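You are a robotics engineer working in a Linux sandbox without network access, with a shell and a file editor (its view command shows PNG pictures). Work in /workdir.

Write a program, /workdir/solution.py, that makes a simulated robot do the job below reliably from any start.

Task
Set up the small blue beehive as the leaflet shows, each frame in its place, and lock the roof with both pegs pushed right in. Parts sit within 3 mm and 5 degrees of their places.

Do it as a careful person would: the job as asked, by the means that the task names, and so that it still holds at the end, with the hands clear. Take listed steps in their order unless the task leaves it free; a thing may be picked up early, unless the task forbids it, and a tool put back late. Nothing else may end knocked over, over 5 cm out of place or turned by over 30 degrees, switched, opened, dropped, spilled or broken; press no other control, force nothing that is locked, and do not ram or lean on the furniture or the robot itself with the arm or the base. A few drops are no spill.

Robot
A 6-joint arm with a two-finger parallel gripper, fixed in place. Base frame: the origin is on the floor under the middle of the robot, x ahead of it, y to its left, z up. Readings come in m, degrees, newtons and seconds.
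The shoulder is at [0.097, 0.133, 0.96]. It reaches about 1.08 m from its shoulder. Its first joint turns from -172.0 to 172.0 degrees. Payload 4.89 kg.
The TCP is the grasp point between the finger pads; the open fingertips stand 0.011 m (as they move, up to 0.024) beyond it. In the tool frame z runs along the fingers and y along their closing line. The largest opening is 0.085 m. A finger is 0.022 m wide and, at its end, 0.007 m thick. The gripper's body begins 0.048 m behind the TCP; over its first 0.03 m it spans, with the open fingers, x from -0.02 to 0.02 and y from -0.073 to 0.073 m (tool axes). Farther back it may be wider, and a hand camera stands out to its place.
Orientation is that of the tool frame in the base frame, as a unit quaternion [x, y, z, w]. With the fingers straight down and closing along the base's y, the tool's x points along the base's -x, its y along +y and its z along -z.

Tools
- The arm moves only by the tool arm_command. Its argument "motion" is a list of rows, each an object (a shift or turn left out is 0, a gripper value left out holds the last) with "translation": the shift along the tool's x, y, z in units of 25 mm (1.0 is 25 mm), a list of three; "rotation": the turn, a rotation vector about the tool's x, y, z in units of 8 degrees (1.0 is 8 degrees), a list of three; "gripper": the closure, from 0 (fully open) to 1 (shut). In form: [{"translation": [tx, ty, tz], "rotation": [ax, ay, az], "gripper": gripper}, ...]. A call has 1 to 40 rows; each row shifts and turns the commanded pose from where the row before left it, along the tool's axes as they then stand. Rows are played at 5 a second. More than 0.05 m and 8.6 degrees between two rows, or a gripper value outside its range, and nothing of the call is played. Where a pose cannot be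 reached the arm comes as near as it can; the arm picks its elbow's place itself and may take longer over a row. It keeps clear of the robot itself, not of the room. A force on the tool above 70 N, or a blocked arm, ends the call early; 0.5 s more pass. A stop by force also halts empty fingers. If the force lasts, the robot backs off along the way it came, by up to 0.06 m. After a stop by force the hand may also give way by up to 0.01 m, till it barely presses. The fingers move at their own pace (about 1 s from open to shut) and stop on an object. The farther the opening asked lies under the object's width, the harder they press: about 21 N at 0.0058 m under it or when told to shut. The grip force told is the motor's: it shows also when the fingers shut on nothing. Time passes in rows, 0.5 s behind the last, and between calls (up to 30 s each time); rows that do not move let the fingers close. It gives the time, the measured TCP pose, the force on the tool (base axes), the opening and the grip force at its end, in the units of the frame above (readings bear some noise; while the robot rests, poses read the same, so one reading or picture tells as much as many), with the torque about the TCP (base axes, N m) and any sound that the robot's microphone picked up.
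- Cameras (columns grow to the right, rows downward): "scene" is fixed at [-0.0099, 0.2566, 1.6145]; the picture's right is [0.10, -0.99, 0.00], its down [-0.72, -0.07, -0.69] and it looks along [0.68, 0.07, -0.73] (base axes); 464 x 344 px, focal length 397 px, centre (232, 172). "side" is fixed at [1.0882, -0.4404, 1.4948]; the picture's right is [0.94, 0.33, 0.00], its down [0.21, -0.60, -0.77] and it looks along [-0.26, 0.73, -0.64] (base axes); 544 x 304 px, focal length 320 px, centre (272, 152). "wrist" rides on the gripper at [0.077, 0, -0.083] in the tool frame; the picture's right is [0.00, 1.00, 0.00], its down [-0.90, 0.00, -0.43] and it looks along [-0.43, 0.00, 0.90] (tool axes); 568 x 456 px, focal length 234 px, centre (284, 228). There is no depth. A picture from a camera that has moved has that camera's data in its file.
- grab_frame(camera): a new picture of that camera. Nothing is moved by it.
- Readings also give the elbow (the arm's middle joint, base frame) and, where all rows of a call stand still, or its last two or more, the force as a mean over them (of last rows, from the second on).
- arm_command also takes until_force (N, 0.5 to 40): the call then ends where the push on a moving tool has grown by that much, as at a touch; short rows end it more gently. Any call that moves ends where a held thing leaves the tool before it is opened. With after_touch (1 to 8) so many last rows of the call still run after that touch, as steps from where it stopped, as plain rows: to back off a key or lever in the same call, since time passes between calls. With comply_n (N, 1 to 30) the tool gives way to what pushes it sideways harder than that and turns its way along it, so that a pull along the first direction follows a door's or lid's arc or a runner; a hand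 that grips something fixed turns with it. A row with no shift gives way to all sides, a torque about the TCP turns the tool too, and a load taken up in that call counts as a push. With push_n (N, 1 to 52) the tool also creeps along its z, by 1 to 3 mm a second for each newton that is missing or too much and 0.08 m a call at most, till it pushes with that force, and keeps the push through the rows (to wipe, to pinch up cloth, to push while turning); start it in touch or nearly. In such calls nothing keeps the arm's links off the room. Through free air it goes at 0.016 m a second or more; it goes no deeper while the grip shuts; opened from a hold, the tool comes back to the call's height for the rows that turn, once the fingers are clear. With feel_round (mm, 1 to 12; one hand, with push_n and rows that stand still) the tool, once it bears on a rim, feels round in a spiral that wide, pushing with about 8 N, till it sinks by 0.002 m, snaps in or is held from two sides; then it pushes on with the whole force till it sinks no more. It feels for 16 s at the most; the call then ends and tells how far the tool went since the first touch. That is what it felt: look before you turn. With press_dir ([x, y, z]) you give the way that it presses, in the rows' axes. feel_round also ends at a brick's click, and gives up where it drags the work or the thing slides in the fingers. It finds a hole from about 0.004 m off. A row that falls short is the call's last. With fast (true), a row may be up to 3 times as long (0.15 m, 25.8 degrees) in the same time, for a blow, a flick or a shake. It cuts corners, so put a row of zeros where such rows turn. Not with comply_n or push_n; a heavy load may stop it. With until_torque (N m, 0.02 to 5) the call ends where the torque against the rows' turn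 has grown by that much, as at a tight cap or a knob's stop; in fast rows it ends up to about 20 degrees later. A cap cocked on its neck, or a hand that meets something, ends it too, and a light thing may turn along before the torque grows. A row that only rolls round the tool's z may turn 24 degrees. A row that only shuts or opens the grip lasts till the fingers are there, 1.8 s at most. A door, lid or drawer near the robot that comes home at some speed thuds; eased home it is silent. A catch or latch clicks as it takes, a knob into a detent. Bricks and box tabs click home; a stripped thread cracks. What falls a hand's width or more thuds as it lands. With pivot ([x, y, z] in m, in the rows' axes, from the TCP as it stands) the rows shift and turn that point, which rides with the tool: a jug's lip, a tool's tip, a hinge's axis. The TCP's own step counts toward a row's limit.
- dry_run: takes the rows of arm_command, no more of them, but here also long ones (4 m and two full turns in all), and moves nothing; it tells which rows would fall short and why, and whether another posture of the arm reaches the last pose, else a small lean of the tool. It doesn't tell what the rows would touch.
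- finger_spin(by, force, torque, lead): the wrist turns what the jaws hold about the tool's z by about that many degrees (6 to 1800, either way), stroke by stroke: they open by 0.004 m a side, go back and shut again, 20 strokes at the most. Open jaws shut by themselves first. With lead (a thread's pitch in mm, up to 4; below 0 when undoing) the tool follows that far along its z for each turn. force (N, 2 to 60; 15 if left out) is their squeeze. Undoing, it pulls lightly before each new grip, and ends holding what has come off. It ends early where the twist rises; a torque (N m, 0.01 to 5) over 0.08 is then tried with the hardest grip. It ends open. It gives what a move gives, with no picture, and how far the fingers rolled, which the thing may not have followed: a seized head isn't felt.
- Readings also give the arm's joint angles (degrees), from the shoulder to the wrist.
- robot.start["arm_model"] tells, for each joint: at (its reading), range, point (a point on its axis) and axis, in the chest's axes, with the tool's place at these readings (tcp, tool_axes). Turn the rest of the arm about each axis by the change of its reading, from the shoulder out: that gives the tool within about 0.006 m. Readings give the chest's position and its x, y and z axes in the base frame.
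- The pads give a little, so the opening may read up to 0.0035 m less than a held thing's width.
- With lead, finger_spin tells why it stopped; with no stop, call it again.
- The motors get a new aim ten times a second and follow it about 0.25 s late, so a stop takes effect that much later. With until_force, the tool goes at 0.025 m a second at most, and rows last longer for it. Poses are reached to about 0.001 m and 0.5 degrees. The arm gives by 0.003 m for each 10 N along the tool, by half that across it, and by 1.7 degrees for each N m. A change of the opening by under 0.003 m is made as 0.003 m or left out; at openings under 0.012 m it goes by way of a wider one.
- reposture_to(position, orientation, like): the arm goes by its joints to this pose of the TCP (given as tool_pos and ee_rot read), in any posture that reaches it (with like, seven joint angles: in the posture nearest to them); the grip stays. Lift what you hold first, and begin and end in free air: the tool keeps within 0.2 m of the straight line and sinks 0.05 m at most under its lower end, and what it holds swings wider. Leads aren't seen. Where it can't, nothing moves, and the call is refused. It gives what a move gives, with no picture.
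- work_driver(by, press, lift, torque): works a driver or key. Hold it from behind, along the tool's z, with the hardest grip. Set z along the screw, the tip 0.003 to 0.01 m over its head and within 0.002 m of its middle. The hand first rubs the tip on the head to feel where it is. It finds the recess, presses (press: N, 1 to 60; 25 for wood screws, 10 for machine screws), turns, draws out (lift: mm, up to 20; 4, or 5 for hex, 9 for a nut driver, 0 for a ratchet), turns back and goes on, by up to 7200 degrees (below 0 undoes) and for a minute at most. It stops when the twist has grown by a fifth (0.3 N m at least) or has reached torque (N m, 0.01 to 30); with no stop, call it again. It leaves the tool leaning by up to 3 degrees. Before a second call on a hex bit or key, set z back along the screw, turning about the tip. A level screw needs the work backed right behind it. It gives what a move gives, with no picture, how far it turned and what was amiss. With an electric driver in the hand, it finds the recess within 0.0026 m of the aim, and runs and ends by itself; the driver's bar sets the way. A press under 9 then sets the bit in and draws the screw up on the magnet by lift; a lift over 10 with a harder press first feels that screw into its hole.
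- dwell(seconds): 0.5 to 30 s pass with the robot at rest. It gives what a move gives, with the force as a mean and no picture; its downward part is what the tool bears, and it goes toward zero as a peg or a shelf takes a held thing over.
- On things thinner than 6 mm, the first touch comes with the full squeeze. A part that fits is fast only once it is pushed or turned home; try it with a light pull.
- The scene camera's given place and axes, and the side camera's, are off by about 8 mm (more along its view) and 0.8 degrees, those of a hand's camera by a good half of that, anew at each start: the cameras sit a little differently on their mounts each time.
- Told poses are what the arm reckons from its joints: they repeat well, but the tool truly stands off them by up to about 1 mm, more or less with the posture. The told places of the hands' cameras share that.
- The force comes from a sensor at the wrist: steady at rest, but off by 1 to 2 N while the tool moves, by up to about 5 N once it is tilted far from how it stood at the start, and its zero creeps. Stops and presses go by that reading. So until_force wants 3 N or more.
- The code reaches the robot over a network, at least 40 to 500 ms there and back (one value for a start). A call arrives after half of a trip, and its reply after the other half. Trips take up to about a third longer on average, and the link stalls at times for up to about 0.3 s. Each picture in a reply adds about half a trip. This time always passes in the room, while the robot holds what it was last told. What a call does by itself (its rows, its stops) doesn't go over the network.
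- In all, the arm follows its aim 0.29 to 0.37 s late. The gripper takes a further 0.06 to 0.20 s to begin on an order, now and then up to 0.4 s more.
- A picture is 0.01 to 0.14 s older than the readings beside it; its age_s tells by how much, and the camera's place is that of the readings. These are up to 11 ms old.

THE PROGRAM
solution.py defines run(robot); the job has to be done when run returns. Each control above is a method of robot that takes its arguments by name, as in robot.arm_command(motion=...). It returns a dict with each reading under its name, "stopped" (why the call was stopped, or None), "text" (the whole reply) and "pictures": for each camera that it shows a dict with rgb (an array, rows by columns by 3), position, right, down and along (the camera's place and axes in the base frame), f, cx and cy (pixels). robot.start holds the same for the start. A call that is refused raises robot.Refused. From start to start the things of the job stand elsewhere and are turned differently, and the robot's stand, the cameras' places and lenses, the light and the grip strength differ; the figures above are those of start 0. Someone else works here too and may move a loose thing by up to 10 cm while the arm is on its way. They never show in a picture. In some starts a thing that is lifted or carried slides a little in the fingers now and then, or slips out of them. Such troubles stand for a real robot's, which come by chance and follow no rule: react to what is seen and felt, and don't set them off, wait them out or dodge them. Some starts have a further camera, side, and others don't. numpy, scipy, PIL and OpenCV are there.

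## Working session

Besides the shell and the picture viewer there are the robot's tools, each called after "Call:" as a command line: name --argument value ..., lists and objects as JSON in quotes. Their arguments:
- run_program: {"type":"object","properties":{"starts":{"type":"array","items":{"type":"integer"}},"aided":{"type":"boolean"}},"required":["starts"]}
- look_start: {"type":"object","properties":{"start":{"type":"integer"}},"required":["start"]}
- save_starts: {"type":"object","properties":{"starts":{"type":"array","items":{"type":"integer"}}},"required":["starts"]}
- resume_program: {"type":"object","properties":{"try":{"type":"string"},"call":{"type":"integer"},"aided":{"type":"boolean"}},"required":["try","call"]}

Start 0 reads:
clock: 0.0
tool_pos: [0.576, -0.0059, 1.0976]
ee_rot: [-0.001, 1.0, 0.0, 0.0]
force: [0.0, 0.0, 0.0]
moment: [0.0, 0.0, 0.0]
gripper_width: 0.0853
gripper_force: 0.0
joint angles: [-15.7, 1.2, 0.0, 95.4, 96.6, 90.0, -15.8]
elbow: [0.07, 0.004, 1.3848]
chest position: [0.0001, 0.0001, 0.9601]
chest axes: [[1.0, 0.0002, 0.0], [-0.0002, 1.0, 0.0], [0.0, 0.0, 1.0]]
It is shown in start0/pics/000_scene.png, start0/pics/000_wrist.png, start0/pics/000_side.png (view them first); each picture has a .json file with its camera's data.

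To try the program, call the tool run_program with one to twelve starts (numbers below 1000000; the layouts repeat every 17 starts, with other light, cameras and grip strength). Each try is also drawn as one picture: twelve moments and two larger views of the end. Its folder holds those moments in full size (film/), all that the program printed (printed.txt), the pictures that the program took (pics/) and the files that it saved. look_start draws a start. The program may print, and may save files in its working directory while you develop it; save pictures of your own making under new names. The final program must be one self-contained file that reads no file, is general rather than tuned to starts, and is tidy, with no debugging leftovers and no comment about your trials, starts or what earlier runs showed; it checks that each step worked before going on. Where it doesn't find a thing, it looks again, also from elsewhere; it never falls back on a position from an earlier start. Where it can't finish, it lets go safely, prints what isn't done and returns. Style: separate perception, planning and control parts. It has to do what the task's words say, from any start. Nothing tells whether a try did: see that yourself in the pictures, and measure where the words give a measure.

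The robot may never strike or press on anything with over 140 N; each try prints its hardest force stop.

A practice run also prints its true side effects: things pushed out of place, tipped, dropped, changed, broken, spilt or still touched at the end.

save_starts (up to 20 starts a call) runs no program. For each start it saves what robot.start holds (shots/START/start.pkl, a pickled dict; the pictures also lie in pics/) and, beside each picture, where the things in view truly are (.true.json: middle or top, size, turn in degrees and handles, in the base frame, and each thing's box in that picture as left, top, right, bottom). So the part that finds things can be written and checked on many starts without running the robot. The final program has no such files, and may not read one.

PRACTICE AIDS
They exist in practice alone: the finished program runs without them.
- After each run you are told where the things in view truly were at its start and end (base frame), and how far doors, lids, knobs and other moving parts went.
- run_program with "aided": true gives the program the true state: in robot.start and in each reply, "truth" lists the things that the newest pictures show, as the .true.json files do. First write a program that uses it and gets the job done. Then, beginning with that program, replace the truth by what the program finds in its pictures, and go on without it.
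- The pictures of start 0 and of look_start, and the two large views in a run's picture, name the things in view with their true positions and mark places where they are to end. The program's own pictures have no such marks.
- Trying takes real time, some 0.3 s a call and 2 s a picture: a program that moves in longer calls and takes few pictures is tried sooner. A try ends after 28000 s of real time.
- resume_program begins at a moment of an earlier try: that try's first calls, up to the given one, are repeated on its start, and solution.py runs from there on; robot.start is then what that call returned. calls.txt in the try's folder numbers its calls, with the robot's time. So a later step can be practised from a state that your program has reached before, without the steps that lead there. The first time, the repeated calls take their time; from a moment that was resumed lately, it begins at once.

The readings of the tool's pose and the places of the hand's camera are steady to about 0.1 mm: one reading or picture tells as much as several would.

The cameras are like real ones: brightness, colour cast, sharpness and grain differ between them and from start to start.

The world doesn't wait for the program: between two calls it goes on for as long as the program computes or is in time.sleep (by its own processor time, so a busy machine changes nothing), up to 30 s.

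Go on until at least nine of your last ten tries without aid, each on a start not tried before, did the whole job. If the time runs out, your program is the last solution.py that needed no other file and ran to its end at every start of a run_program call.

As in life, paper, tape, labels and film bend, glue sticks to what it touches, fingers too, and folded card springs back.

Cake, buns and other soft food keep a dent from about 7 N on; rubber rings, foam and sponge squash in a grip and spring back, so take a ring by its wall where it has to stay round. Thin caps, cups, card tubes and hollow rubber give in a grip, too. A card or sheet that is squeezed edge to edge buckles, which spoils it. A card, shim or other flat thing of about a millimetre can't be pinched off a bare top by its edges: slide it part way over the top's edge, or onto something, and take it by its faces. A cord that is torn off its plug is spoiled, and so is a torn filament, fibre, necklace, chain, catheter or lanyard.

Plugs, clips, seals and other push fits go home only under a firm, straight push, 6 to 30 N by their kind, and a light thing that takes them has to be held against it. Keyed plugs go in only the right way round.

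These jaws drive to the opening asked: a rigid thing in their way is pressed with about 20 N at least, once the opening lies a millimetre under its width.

```bash
cd /workdir; ls -laR . | head -50; for f in start0/pics/*.json; do echo $f; cat $f; echo; done; nproc; free -g; python3 -V; pip list 2>/dev/null
```

```text
.:
total 16
drwxr-xr-x  4 agent agent 4096 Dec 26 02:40 .
drwxr-xr-x 22 root  root  4096 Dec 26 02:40 ..
drwxr-xr-x  2 agent agent 4096 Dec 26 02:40 pics
drwxr-xr-x  3 agent agent 4096 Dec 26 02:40 start0

./pics:
total 8
drwxr-xr-x 2 agent agent 4096 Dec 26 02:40 .
drwxr-xr-x 4 agent agent 4096 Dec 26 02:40 ..

./start0:
total 12
drwxr-xr-x 3 agent agent 4096 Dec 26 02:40 .
drwxr-xr-x 4 agent agent 4096 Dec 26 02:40 ..
drwxr-xr-x 2 agent agent 4096 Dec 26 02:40 pics

./start0/pics:
total 992
drwxr-xr-x 2 agent agent   4096 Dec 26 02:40 .
drwxr-xr-x 3 agent agent   4096 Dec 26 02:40 ..
-rw-r--r-- 1 agent agent    199 Jan  1  1970 000_scene.json
-rw-r--r-- 1 agent agent 290488 Jan  1  1970 000_scene.png
-rw-r--r-- 1 agent agent    196 Jan  1  1970 000_side.json
-rw-r--r-- 1 agent agent 313377 Jan  1  1970 000_side.png
-rw-r--r-- 1 agent agent    196 Jan  1  1970 000_wrist.json
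-rw-r--r-- 1 agent agent 388167 Jan  1  1970 000_wrist.png
start0/pics/000_scene.json
{"position": [-0.0099, 0.2566, 1.6145], "right": [0.1008, -0.9949, 0.0], "down": [-0.7228, -0.0733, -0.6871], "along": [0.6836, 0.0693, -0.7265], "f": 397.0, "cx": 232.0, "cy": 172.0, "age_s": 0.039}
start0/pics/000_side.json
{"position": [1.0882, -0.4404, 1.4948], "right": [0.9432, 0.3324, 0.0], "down": [0.212, -0.6015, -0.7703], "along": [-0.256, 0.7265, -0.6377], "f": 320.4, "cx": 272.0, "cy": 152.0, "age_s": 0.044}
start0/pics/000_wrist.json
{"position": [0.4991, -0.0062, 1.1805], "right": [-0.0008, 1.0, 0.0015], "down": [0.9023, 0.0001, 0.4311], "along": [0.4311, 0.0016, -0.9023], "f": 234.0, "cx": 284.0, "cy": 228.0, "age_s": 0.026}
2
               total        used        free      shared  buff/cache   available
Mem:               3           0           3           0           0           3
Swap:              0           0           0
Python 3.13.15
```

View /workdir/start0/pics/000_scene.png

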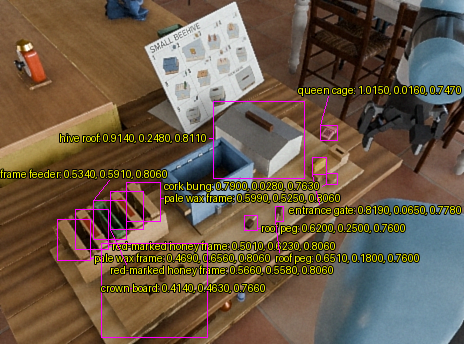

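View /workdir/start0/pics/000_wrist.png

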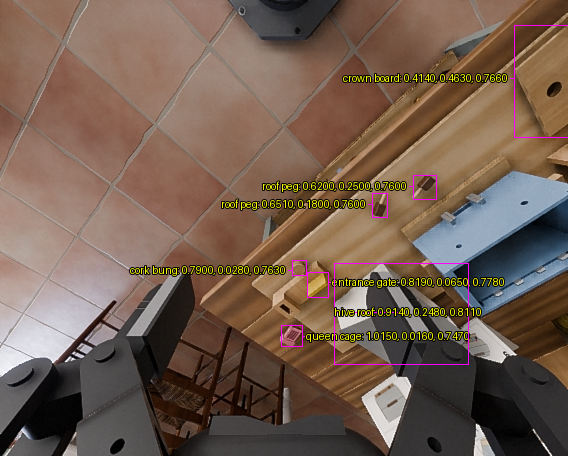

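View /workdir/start0/pics/000_side.png

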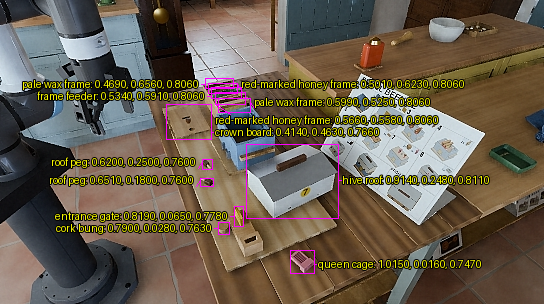

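Call:
save_starts --starts '[0,1,2,3,4,5,6,7,8,9,10,11,12,13,14,15,16]'

```text
shots/0: start.pkl, pics/000_scene.true.json, pics/000_wrist.true.json, pics/000_side.true.json
shots/1: start.pkl, pics/000_scene.true.json, pics/000_wrist.true.json, pics/000_side.true.json
shots/2: start.pkl, pics/000_scene.true.json, pics/000_wrist.true.json, pics/000_side.true.json
shots/3: start.pkl, pics/000_scene.true.json, pics/000_wrist.true.json, pics/000_side.true.json
shots/4: start.pkl, pics/000_scene.true.json, pics/000_wrist.true.json, pics/000_side.true.json
shots/5: start.pkl, pics/000_scene.true.json, pics/000_wrist.true.json, pics/000_side.true.json
shots/6: start.pkl, pics/000_scene.true.json, pics/000_wrist.true.json, pics/000_side.true.json
shots/7: start.pkl, pics/000_scene.true.json, pics/000_wrist.true.json, pics/000_side.true.json
shots/8: start.pkl, pics/000_scene.true.json, pics/000_wrist.true.json, pics/000_side.true.json
shots/9: start.pkl, pics/000_scene.true.json, pics/000_wrist.true.json, pics/000_side.true.json
shots/10: start.pkl, pics/000_scene.true.json, pics/000_wrist.true.json, pics/000_side.true.json
shots/11: start.pkl, pics/000_scene.true.json, pics/000_wrist.true.json, pics/000_side.true.json
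shots/12: start.pkl, pics/000_scene.true.json, pics/000_wrist.true.json, pics/000_side.true.json
shots/13: start.pkl, pics/000_scene.true.json, pics/000_wrist.true.json, pics/000_side.true.json
shots/14: start.pkl, pics/000_scene.true.json, pics/000_wrist.true.json, pics/000_side.true.json
shots/15: start.pkl, pics/000_scene.true.json, pics/000_wrist.true.json, pics/000_side.true.json
shots/16: start.pkl, pics/000_scene.true.json, pics/000_wrist.true.json, pics/000_side.true.json
```

Call:
look_start --start 1

```text
clock: 0.0
tool_pos: [0.5185, 0.0674, 1.0903]
ee_rot: [-0.001, 1.0, 0.0, 0.001]
force: [0.0, 0.0, 0.0]
moment: [0.0, 0.0, 0.0]
gripper_width: 0.0853
gripper_force: 0.1
joint angles: [-8.5, -6.2, 0.0, 103.5, 97.5, 90.0, -8.5]
elbow: [0.0161, 0.0141, 1.3829]
chest position: [-0.0, -0.0001, 0.9599]
chest axes: [[1.0, 0.0002, 0.0], [-0.0002, 1.0, 0.0], [0.0, 0.0, 1.0]]
pictures: runs/002_start1/pics/000_scene.png, runs/002_start1/pics/000_wrist.png, runs/002_start1/pics/000_side.png
```

```bash
cd /workdir; ls -R shots/0 runs; for f in shots/0/pics/*.true.json; do echo $f; cat $f; echo; done; python3 -c "
import pickle
s=pickle.load(open('shots/0/start.pkl','rb'))
for k,v in s.items():
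    if k=='pictures':
        for c,p in v.items(): print(c,{a:(b if a!='rgb' else b.shape) for a,b in p.items()})
    else: print(k,repr(v))
"
```

```text
runs:
002_start1

runs/002_start1:
pics

runs/002_start1/pics:
000_scene.json
000_scene.png
000_side.json
000_side.png
000_wrist.json
000_wrist.png

shots/0:
pics
start.pkl

shots/0/pics:
000_scene.json
000_scene.png
000_scene.true.json
000_side.json
000_side.png
000_side.true.json
000_wrist.json
000_wrist.png
000_wrist.true.json
shots/0/pics/000_scene.true.json
{"time_s": 0.0, "things": [{"name": "red-marked honey frame", "centre": [0.501, 0.623, 0.806], "size": [0.022, 0.12, 0.085], "yaw": -45.0, "tilt": 0, "foot_top_z": [0.764, 0.849], "box": [75, 209, 108, 249]}, {"name": "pale wax frame", "centre": [0.599, 0.525, 0.806], "size": [0.022, 0.12, 0.085], "yaw": -45.0, "tilt": 0, "foot_top_z": [0.764, 0.849], "box": [126, 182, 160, 221]}, {"name": "pale wax frame", "centre": [0.469, 0.656, 0.806], "size": [0.022, 0.12, 0.085], "yaw": -45.0, "tilt": 0, "foot_top_z": [0.764, 0.849], "box": [57, 219, 90, 260]}, {"name": "red-marked honey frame", "centre": [0.566, 0.558, 0.806], "size": [0.022, 0.12, 0.085], "yaw": -45.0, "tilt": 0, "foot_top_z": [0.764, 0.849], "box": [110, 191, 143, 229]}, {"name": "frame feeder", "centre": [0.534, 0.591, 0.806], "size": [0.022, 0.12, 0.085], "yaw": -45.0, "tilt": 0, "foot_top_z": [0.764, 0.849], "box": [93, 200, 126, 239]}, {"name": "entrance gate", "centre": [0.819, 0.065, 0.778], "size": [0.048, 0.008, 0.052], "yaw": -45.0, "tilt": 0, "foot_top_z": [0.752, 0.804], "box": [312, 157, 326, 174]}, {"name": "crown board", "centre": [0.414, 0.463, 0.766], "size": [0.204, 0.134, 0.029], "yaw": -45.0, "tilt": 0, "foot_top_z": [0.752, 0.781], "box": [101, 243, 207, 337]}, {"name": "queen cage",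 "centre": [1.015, 0.016, 0.747], "size": [0.016, 0.036, 0.054], "yaw": 150.0, "tilt": 86, "foot_top_z": [0.737, 0.757], "box": [320, 125, 337, 140]}, {"name": "cork bung", "centre": [0.79, 0.028, 0.763], "size": [0.028, 0.028, 0.023], "yaw": 105.0, "tilt": 0, "foot_top_z": [0.752, 0.775], "box": [326, 173, 337, 184]}, {"name": "hive roof", "centre": [0.914, 0.248, 0.811], "size": [0.228, 0.162, 0.118], "yaw": 51.0, "tilt": 0, "foot_top_z": [0.752, 0.87], "box": [213, 101, 304, 178]}, {"name": "roof peg", "centre": [0.62, 0.25, 0.76], "size": [0.016, 0.045, 0.016], "yaw": -121.0, "tilt": 0, "foot_top_z": [0.752, 0.768], "box": [244, 215, 257, 230]}, {"name": "roof peg", "centre": [0.651, 0.18, 0.76], "size": [0.016, 0.045, 0.016], "yaw": 79.0, "tilt": 0, "foot_top_z": [0.752, 0.768], "box": [275, 206, 283, 221]}]}
shots/0/pics/000_side.true.json
{"time_s": 0.0, "things": [{"name": "red-marked honey frame", "centre": [0.501, 0.623, 0.806], "size": [0.022, 0.12, 0.085], "yaw": -45.0, "tilt": 0, "foot_top_z": [0.764, 0.849], "box": [208, 83, 237, 93]}, {"name": "pale wax frame", "centre": [0.599, 0.525, 0.806], "size": [0.022, 0.12, 0.085], "yaw": -45.0, "tilt": 0, "foot_top_z": [0.764, 0.849], "box": [218, 98, 250, 112]}, {"name": "pale wax frame", "centre": [0.469, 0.656, 0.806], "size": [0.022, 0.12, 0.085], "yaw": -45.0, "tilt": 0, "foot_top_z": [0.764, 0.849], "box": [205, 78, 233, 88]}, {"name": "red-marked honey frame", "centre": [0.566, 0.558, 0.806], "size": [0.022, 0.12, 0.085], "yaw": -45.0, "tilt": 0, "foot_top_z": [0.764, 0.849], "box": [215, 92, 245, 104]}, {"name": "frame feeder", "centre": [0.534, 0.591, 0.806], "size": [0.022, 0.12, 0.085], "yaw": -45.0, "tilt": 0, "foot_top_z": [0.764, 0.849], "box": [211, 87, 241, 98]}, {"name": "entrance gate", "centre":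 [0.819, 0.065, 0.778], "size": [0.048, 0.008, 0.052], "yaw": -45.0, "tilt": 0, "foot_top_z": [0.752, 0.804], "box": [234, 206, 243, 226]}, {"name": "crown board", "centre": [0.414, 0.463, 0.766], "size": [0.204, 0.134, 0.029], "yaw": -45.0, "tilt": 0, "foot_top_z": [0.752, 0.781], "box": [166, 104, 211, 139]}, {"name": "queen cage", "centre": [1.015, 0.016, 0.747], "size": [0.016, 0.036, 0.054], "yaw": 150.0, "tilt": 86, "foot_top_z": [0.737, 0.757], "box": [290, 250, 314, 273]}, {"name": "cork bung", "centre": [0.79, 0.028, 0.763], "size": [0.028, 0.028, 0.023], "yaw": 105.0, "tilt": 0, "foot_top_z": [0.752, 0.775], "box": [218, 222, 229, 234]}, {"name": "hive roof", "centre": [0.914, 0.248, 0.811], "size": [0.228, 0.162, 0.118], "yaw": 51.0, "tilt": 0, "foot_top_z": [0.752, 0.87], "box": [246, 144, 338, 218]}, {"name": "roof peg", "centre": [0.62, 0.25, 0.76], "size": [0.016, 0.045, 0.016], "yaw": -121.0, "tilt": 0, "foot_top_z": [0.752, 0.768], "box": [202, 159, 212, 169]}, {"name": "roof peg", "centre": [0.651, 0.18, 0.76], "size": [0.016, 0.045, 0.016], "yaw": 79.0, "tilt": 0, "foot_top_z": [0.752, 0.768], "box": [200, 178, 213, 186]}]}
shots/0/pics/000_wrist.true.json
{"time_s": 0.0, "things": [{"name": "red-marked honey frame", "centre": [0.501, 0.623, 0.806], "size": [0.022, 0.12, 0.085], "yaw": -45.0, "tilt": 0, "foot_top_z": [0.764, 0.849]}, {"name": "pale wax frame", "centre": [0.599, 0.525, 0.806], "size": [0.022, 0.12, 0.085], "yaw": -45.0, "tilt": 0, "foot_top_z": [0.764, 0.849]}, {"name": "pale wax frame", "centre": [0.469, 0.656, 0.806], "size": [0.022, 0.12, 0.085], "yaw": -45.0, "tilt": 0, "foot_top_z": [0.764, 0.849]}, {"name": "red-marked honey frame", "centre": [0.566, 0.558, 0.806], "size": [0.022, 0.12, 0.085], "yaw": -45.0, "tilt": 0, "foot_top_z":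 [0.764, 0.849]}, {"name": "frame feeder", "centre": [0.534, 0.591, 0.806], "size": [0.022, 0.12, 0.085], "yaw": -45.0, "tilt": 0, "foot_top_z": [0.764, 0.849]}, {"name": "entrance gate", "centre": [0.819, 0.065, 0.778], "size": [0.048, 0.008, 0.052], "yaw": -45.0, "tilt": 0, "foot_top_z": [0.752, 0.804], "box": [307, 272, 328, 297]}, {"name": "crown board", "centre": [0.414, 0.463, 0.766], "size": [0.204, 0.134, 0.029], "yaw": -45.0, "tilt": 0, "foot_top_z": [0.752, 0.781], "box": [514, 25, 568, 137]}, {"name": "queen cage", "centre": [1.015, 0.016, 0.747], "size": [0.016, 0.036, 0.054], "yaw": 150.0, "tilt": 86, "foot_top_z": [0.737, 0.757], "box": [281, 325, 302, 346]}, {"name": "cork bung", "centre": [0.79, 0.028, 0.763], "size": [0.028, 0.028, 0.023], "yaw": 105.0, "tilt": 0, "foot_top_z": [0.752, 0.775], "box": [292, 260, 306, 275]}, {"name": "hive roof", "centre": [0.914, 0.248, 0.811], "size": [0.228, 0.162, 0.118], "yaw": 51.0, "tilt": 0, "foot_top_z": [0.752, 0.87], "box": [334, 263, 468, 364]}, {"name": "roof peg", "centre": [0.62, 0.25, 0.76], "size": [0.016, 0.045, 0.016], "yaw": -121.0, "tilt": 0, "foot_top_z": [0.752, 0.768], "box": [413, 175, 436, 199]}, {"name": "roof peg", "centre": [0.651, 0.18, 0.76], "size": [0.016, 0.045, 0.016], "yaw": 79.0, "tilt": 0, "foot_top_z": [0.752, 0.768], "box": [372, 193, 387, 217]}]}
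stopped None
text 'clock: 0.0\ntool_pos: [0.576, -0.0059, 1.0976]\nee_rot: [-0.001, 1.0, 0.0, 0.0]\nforce: [0.0, 0.0, 0.0]\nmoment: [0.0, 0.0, 0.0]\ngripper_width: 0.0853\ngripper_force: 0.0\njoint angles: [-15.7, 1.2, 0.0, 95.4, 96.6, 90.0, -15.8]\nelbow: [0.07, 0.004, 1.3848]\nchest position: [0.0001, 0.0001, 0.9601]\nchest axes: [[1.0, 0.0002, 0.0], [-0.0002, 1.0, 0.0], [0.0, 0.0, 1.0]]'
clock 0.0
tool_pos [0.576, -0.0059, 1.0976]
ee_rot [-0.001, 1.0, 0.0, 0.0]
force [0.0, 0.0, 0.0]
moment [0.0, 0.0, 0.0]
gripper_width 0.0853
gripper_force 0.0
joint angles [-15.7, 1.2, 0.0, 95.4, 96.6, 90.0, -15.8]
elbow [0.07, 0.004, 1.3848]
chest position [0.0001, 0.0001, 0.9601]
chest axes [[1.0, 0.0002, 0.0], [-0.0002, 1.0, 0.0], [0.0, 0.0, 1.0]]
scene {'position': array([-0.0099,  0.2566,  1.6145]), 'right': array([ 0.1008, -0.9949,  0.    ]), 'down': array([-0.7228, -0.0733, -0.6871]), 'along': array([ 0.6836,  0.0693, -0.7265]), 'f': 397.0, 'cx': 232.0, 'cy': 172.0, 'age_s': 0.039, 'rgb': (344, 464, 3)}
wrist {'position': array([ 0.4991, -0.0062,  1.1805]), 'right': array([-8.0e-04,  1.0e+00,  1.5e-03]), 'down': array([9.023e-01, 1.000e-04, 4.311e-01]), 'along': array([ 0.4311,  0.0016, -0.9023]), 'f': 234.0, 'cx': 284.0, 'cy': 228.0, 'age_s': 0.026, 'rgb': (456, 568, 3)}
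side {'position': array([ 1.0882, -0.4404,  1.4948]), 'right': array([0.9432, 0.3324, 0.    ]), 'down': array([ 0.212 , -0.6015, -0.7703]), 'along': array([-0.256 ,  0.7265, -0.6377]), 'f': 320.4, 'cx': 272.0, 'cy': 152.0, 'age_s': 0.044, 'rgb': (304, 544, 3)}
arm_model {'at': [-15.71, 1.2, 0.0, 95.41, 96.62, 89.99, -15.78], 'range': [[-170.0, 170.0], [-95.0, 112.0], [0.0, 0.0], [2.0, 164.0], [-66.0, 273.0], [-170.0, 170.0], [-175.0, 175.0]], 'point': [[0.06, 0.0, 0.0], [0.0974, 0.1328, 0.0], [0.0974, 0.1328, 0.0], [0.0705, 0.0043, 0.4249], [0.4453, -0.1011, 0.3798], [0.4797, 0.0211, 0.3798], [0.576, -0.0059, 0.2798]], 'axis': [[0.0, 0.0, 1.0], [0.2708, 0.9626, 0.0], [0.0, 0.0, 0.0], [0.2708, 0.9626, 0.0], [-0.2708, -0.9626, 0.0], [-0.9626, 0.2708, -0.0002], [0.0002, 0.0002, -1.0]], 'slides': [False, False, False, False, False, False, False], 'tcp': [0.576, -0.0059, 0.1377], 'tool_axes': [[-1.0, -0.0011, -0.0002], [-0.0011, 1.0, 0.0002], [0.0002, 0.0002, -1.0]]}
```

View /workdir/runs/002_start1/pics/000_scene.png

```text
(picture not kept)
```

View /workdir/runs/002_start1/pics/000_side.png

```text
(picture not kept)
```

```bash
cd /workdir; mkdir -p v; python3 -c "
import pickle,cv2,numpy as np
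from PIL import Image
for i in range(17):
    s=pickle.load(open(f'shots/{i}/start.pkl','rb'))
    print(i,s['tool_pos'],s['joint angles'],s['chest position'],{c:(p['rgb'].shape[:2],p['f'],np.round(p['position'],2).tolist()) for c,p in s['pictures'].items()})
s=pickle.load(open('shots/0/start.pkl','rb'))
for c,p in s['pictures'].items():
    Image.fromarray(cv2.resize(p['rgb'],None,fx=3,fy=3,interpolation=cv2.INTER_CUBIC)).save(f'v/s0_{c}.png')
"
```

```text
0 [0.576, -0.0059, 1.0976] [-15.7, 1.2, 0.0, 95.4, 96.6, 90.0, -15.8] [0.0001, 0.0001, 0.9601] {'scene': ((344, 464), 397.0, [-0.01, 0.26, 1.61]), 'wrist': ((456, 568), 234.0, [0.5, -0.01, 1.18]), 'side': ((304, 544), 320.4, [1.09, -0.44, 1.49])}
1 [0.5185, 0.0674, 1.0903] [-8.5, -6.2, 0.0, 103.5, 97.5, 90.0, -8.5] [-0.0, -0.0001, 0.9599] {'scene': ((344, 464), 331.2, [0.76, -0.35, 1.53]), 'wrist': ((456, 568), 234.0, [0.44, 0.07, 1.17]), 'side': ((304, 544), 417.6, [-0.4, 0.71, 1.74])}
2 [0.5321, 0.1765, 1.0758] [5.1, 0.0, 0.0, 99.9, 99.8, 90.0, 5.1] [-0.0, 0.0002, 0.96] {'scene': ((344, 464), 472.6, [-0.1, 0.94, 1.9]), 'wrist': ((456, 568), 234.0, [0.46, 0.18, 1.16]), 'side': ((304, 544), 417.6, [0.74, -0.47, 2.03])}
3 [0.5871, -0.0213, 1.037] [-17.1, 4.4, 0.0, 101.1, 105.5, 89.9, -17.0] [-0.0002, 0.0002, 0.96] {'scene': ((344, 464), 375.5, [-0.03, 0.33, 1.74]), 'wrist': ((456, 568), 234.0, [0.51, -0.02, 1.12]), 'side': ((304, 544), 302.0, [1.0, -0.34, 1.61])}
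4 [0.1625, 0.4386, 1.1124] [59.5, -8.3, 0.0, 102.1, 93.9, 89.9, 59.5] [0.0001, 0.0001, 0.96] {'scene': ((344, 464), 364.7, [1.06, -0.3, 1.64]), 'wrist': ((456, 568), 234.0, [0.09, 0.44, 1.2]), 'side': ((304, 544), 417.6, [0.84, -0.94, 2.14])}
5 [0.2599, 0.5653, 1.0868] [57.6, 12.9, 0.0, 83.7, 96.6, 90.0, 57.6] [0.0001, -0.0001, 0.9599] {'scene': ((344, 464), 368.3, [0.84, -0.34, 1.7]), 'wrist': ((456, 568), 234.0, [0.18, 0.56, 1.17]), 'side': ((304, 544), 417.6, [0.97, -0.84, 2.25])}
6 [0.5214, -0.0676, 1.0472] [-25.0, -4.5, 0.0, 108.5, 103.9, 90.0, -25.1] [0.0, -0.0001, 0.96] {'scene': ((344, 464), 362.4, [0.88, -0.29, 1.75]), 'wrist': ((456, 568), 234.0, [0.44, -0.07, 1.13]), 'side': ((304, 544), 294.5, [0.03, 0.41, 1.75])}
7 [0.5449, 0.1304, 1.1086] [-0.4, -0.9, 0.0, 95.9, 95.0, 90.0, -0.5] [-0.0001, 0.0002, 0.9599] {'scene': ((344, 464), 331.3, [-0.07, 0.6, 1.8]), 'wrist': ((456, 568), 234.0, [0.47, 0.13, 1.19]), 'side': ((304, 544), 319.5, [0.81, -0.1, 1.8])}
8 [0.1481, 0.5322, 1.0777] [66.2, 4.8, 0.0, 94.5, 99.4, 90.0, 66.1] [-0.0001, -0.0, 0.9601] {'scene': ((344, 464), 472.6, [0.68, -0.75, 1.66]), 'wrist': ((456, 568), 234.0, [0.07, 0.53, 1.16]), 'side': ((304, 544), 417.6, [0.91, -2.08, 2.32])}
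9 [0.5343, 0.1692, 1.1062] [4.2, -0.6, 0.0, 96.0, 95.4, 90.0, 4.1] [-0.0001, -0.0001, 0.9601] {'scene': ((344, 464), 335.5, [0.15, 0.65, 1.67]), 'wrist': ((456, 568), 234.0, [0.46, 0.17, 1.19]), 'side': ((304, 544), 298.7, [0.89, -0.28, 1.59])}
10 [0.3523, 0.5299, 1.0562] [48.3, 14.3, 0.0, 86.5, 100.8, 90.0, 48.3] [-0.0, 0.0001, 0.9598] {'scene': ((344, 464), 421.2, [-0.35, 0.44, 1.45]), 'wrist': ((456, 568), 234.0, [0.28, 0.53, 1.14]), 'side': ((304, 544), 353.2, [0.97, -0.36, 1.45])}
11 [0.2062, 0.5176, 1.0701] [59.8, 4.8, 0.0, 95.7, 100.5, 90.0, 59.8] [-0.0, 0.0, 0.9602] {'scene': ((344, 464), 414.2, [0.9, -0.29, 2.01]), 'wrist': ((456, 568), 234.0, [0.13, 0.52, 1.15]), 'side': ((304, 544), 417.6, [1.23, -1.24, 2.27])}
12 [0.0525, 0.5617, 1.0813] [77.0, 7.8, 0.0, 90.7, 98.5, 90.0, 77.0] [0.0001, 0.0, 0.96] {'scene': ((344, 464), 353.8, [0.53, -0.43, 1.57]), 'wrist': ((456, 568), 234.0, [-0.02, 0.56, 1.16]), 'side': ((304, 544), 356.7, [-0.13, 0.86, 1.57])}
13 [0.4399, 0.322, 1.0676] [24.7, -0.7, 0.0, 101.8, 101.2, 90.0, 24.6] [-0.0, 0.0, 0.9599] {'scene': ((344, 464), 367.3, [-0.15, 0.51, 1.67]), 'wrist': ((456, 568), 234.0, [0.36, 0.32, 1.15]), 'side': ((304, 544), 328.9, [0.93, -0.19, 1.67])}
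14 [0.2087, 0.5268, 1.0757] [60.1, 6.0, 0.0, 93.5, 99.5, 90.0, 60.0] [-0.0, -0.0001, 0.9601] {'scene': ((344, 464), 472.6, [0.73, -0.36, 2.05]), 'wrist': ((456, 568), 234.0, [0.13, 0.53, 1.16]), 'side': ((304, 544), 305.4, [0.03, 0.58, 1.77])}
15 [0.094, 0.4378, 1.1338] [67.7, -10.1, 0.0, 100.5, 90.5, 89.9, 67.7] [0.0002, -0.0, 0.9599] {'scene': ((344, 464), 339.0, [0.58, -0.51, 1.54]), 'wrist': ((456, 568), 234.0, [0.02, 0.44, 1.22]), 'side': ((304, 544), 356.9, [-0.15, 0.67, 1.54])}
16 [0.2718, 0.4578, 1.0874] [49.8, -0.2, 0.0, 98.4, 98.2, 90.0, 49.7] [-0.0001, -0.0001, 0.96] {'scene': ((344, 464), 355.6, [0.81, -0.61, 1.45]), 'wrist': ((456, 568), 234.0, [0.19, 0.46, 1.17]), 'side': ((304, 544), 417.6, [1.29, -0.78, 2.27])}
```

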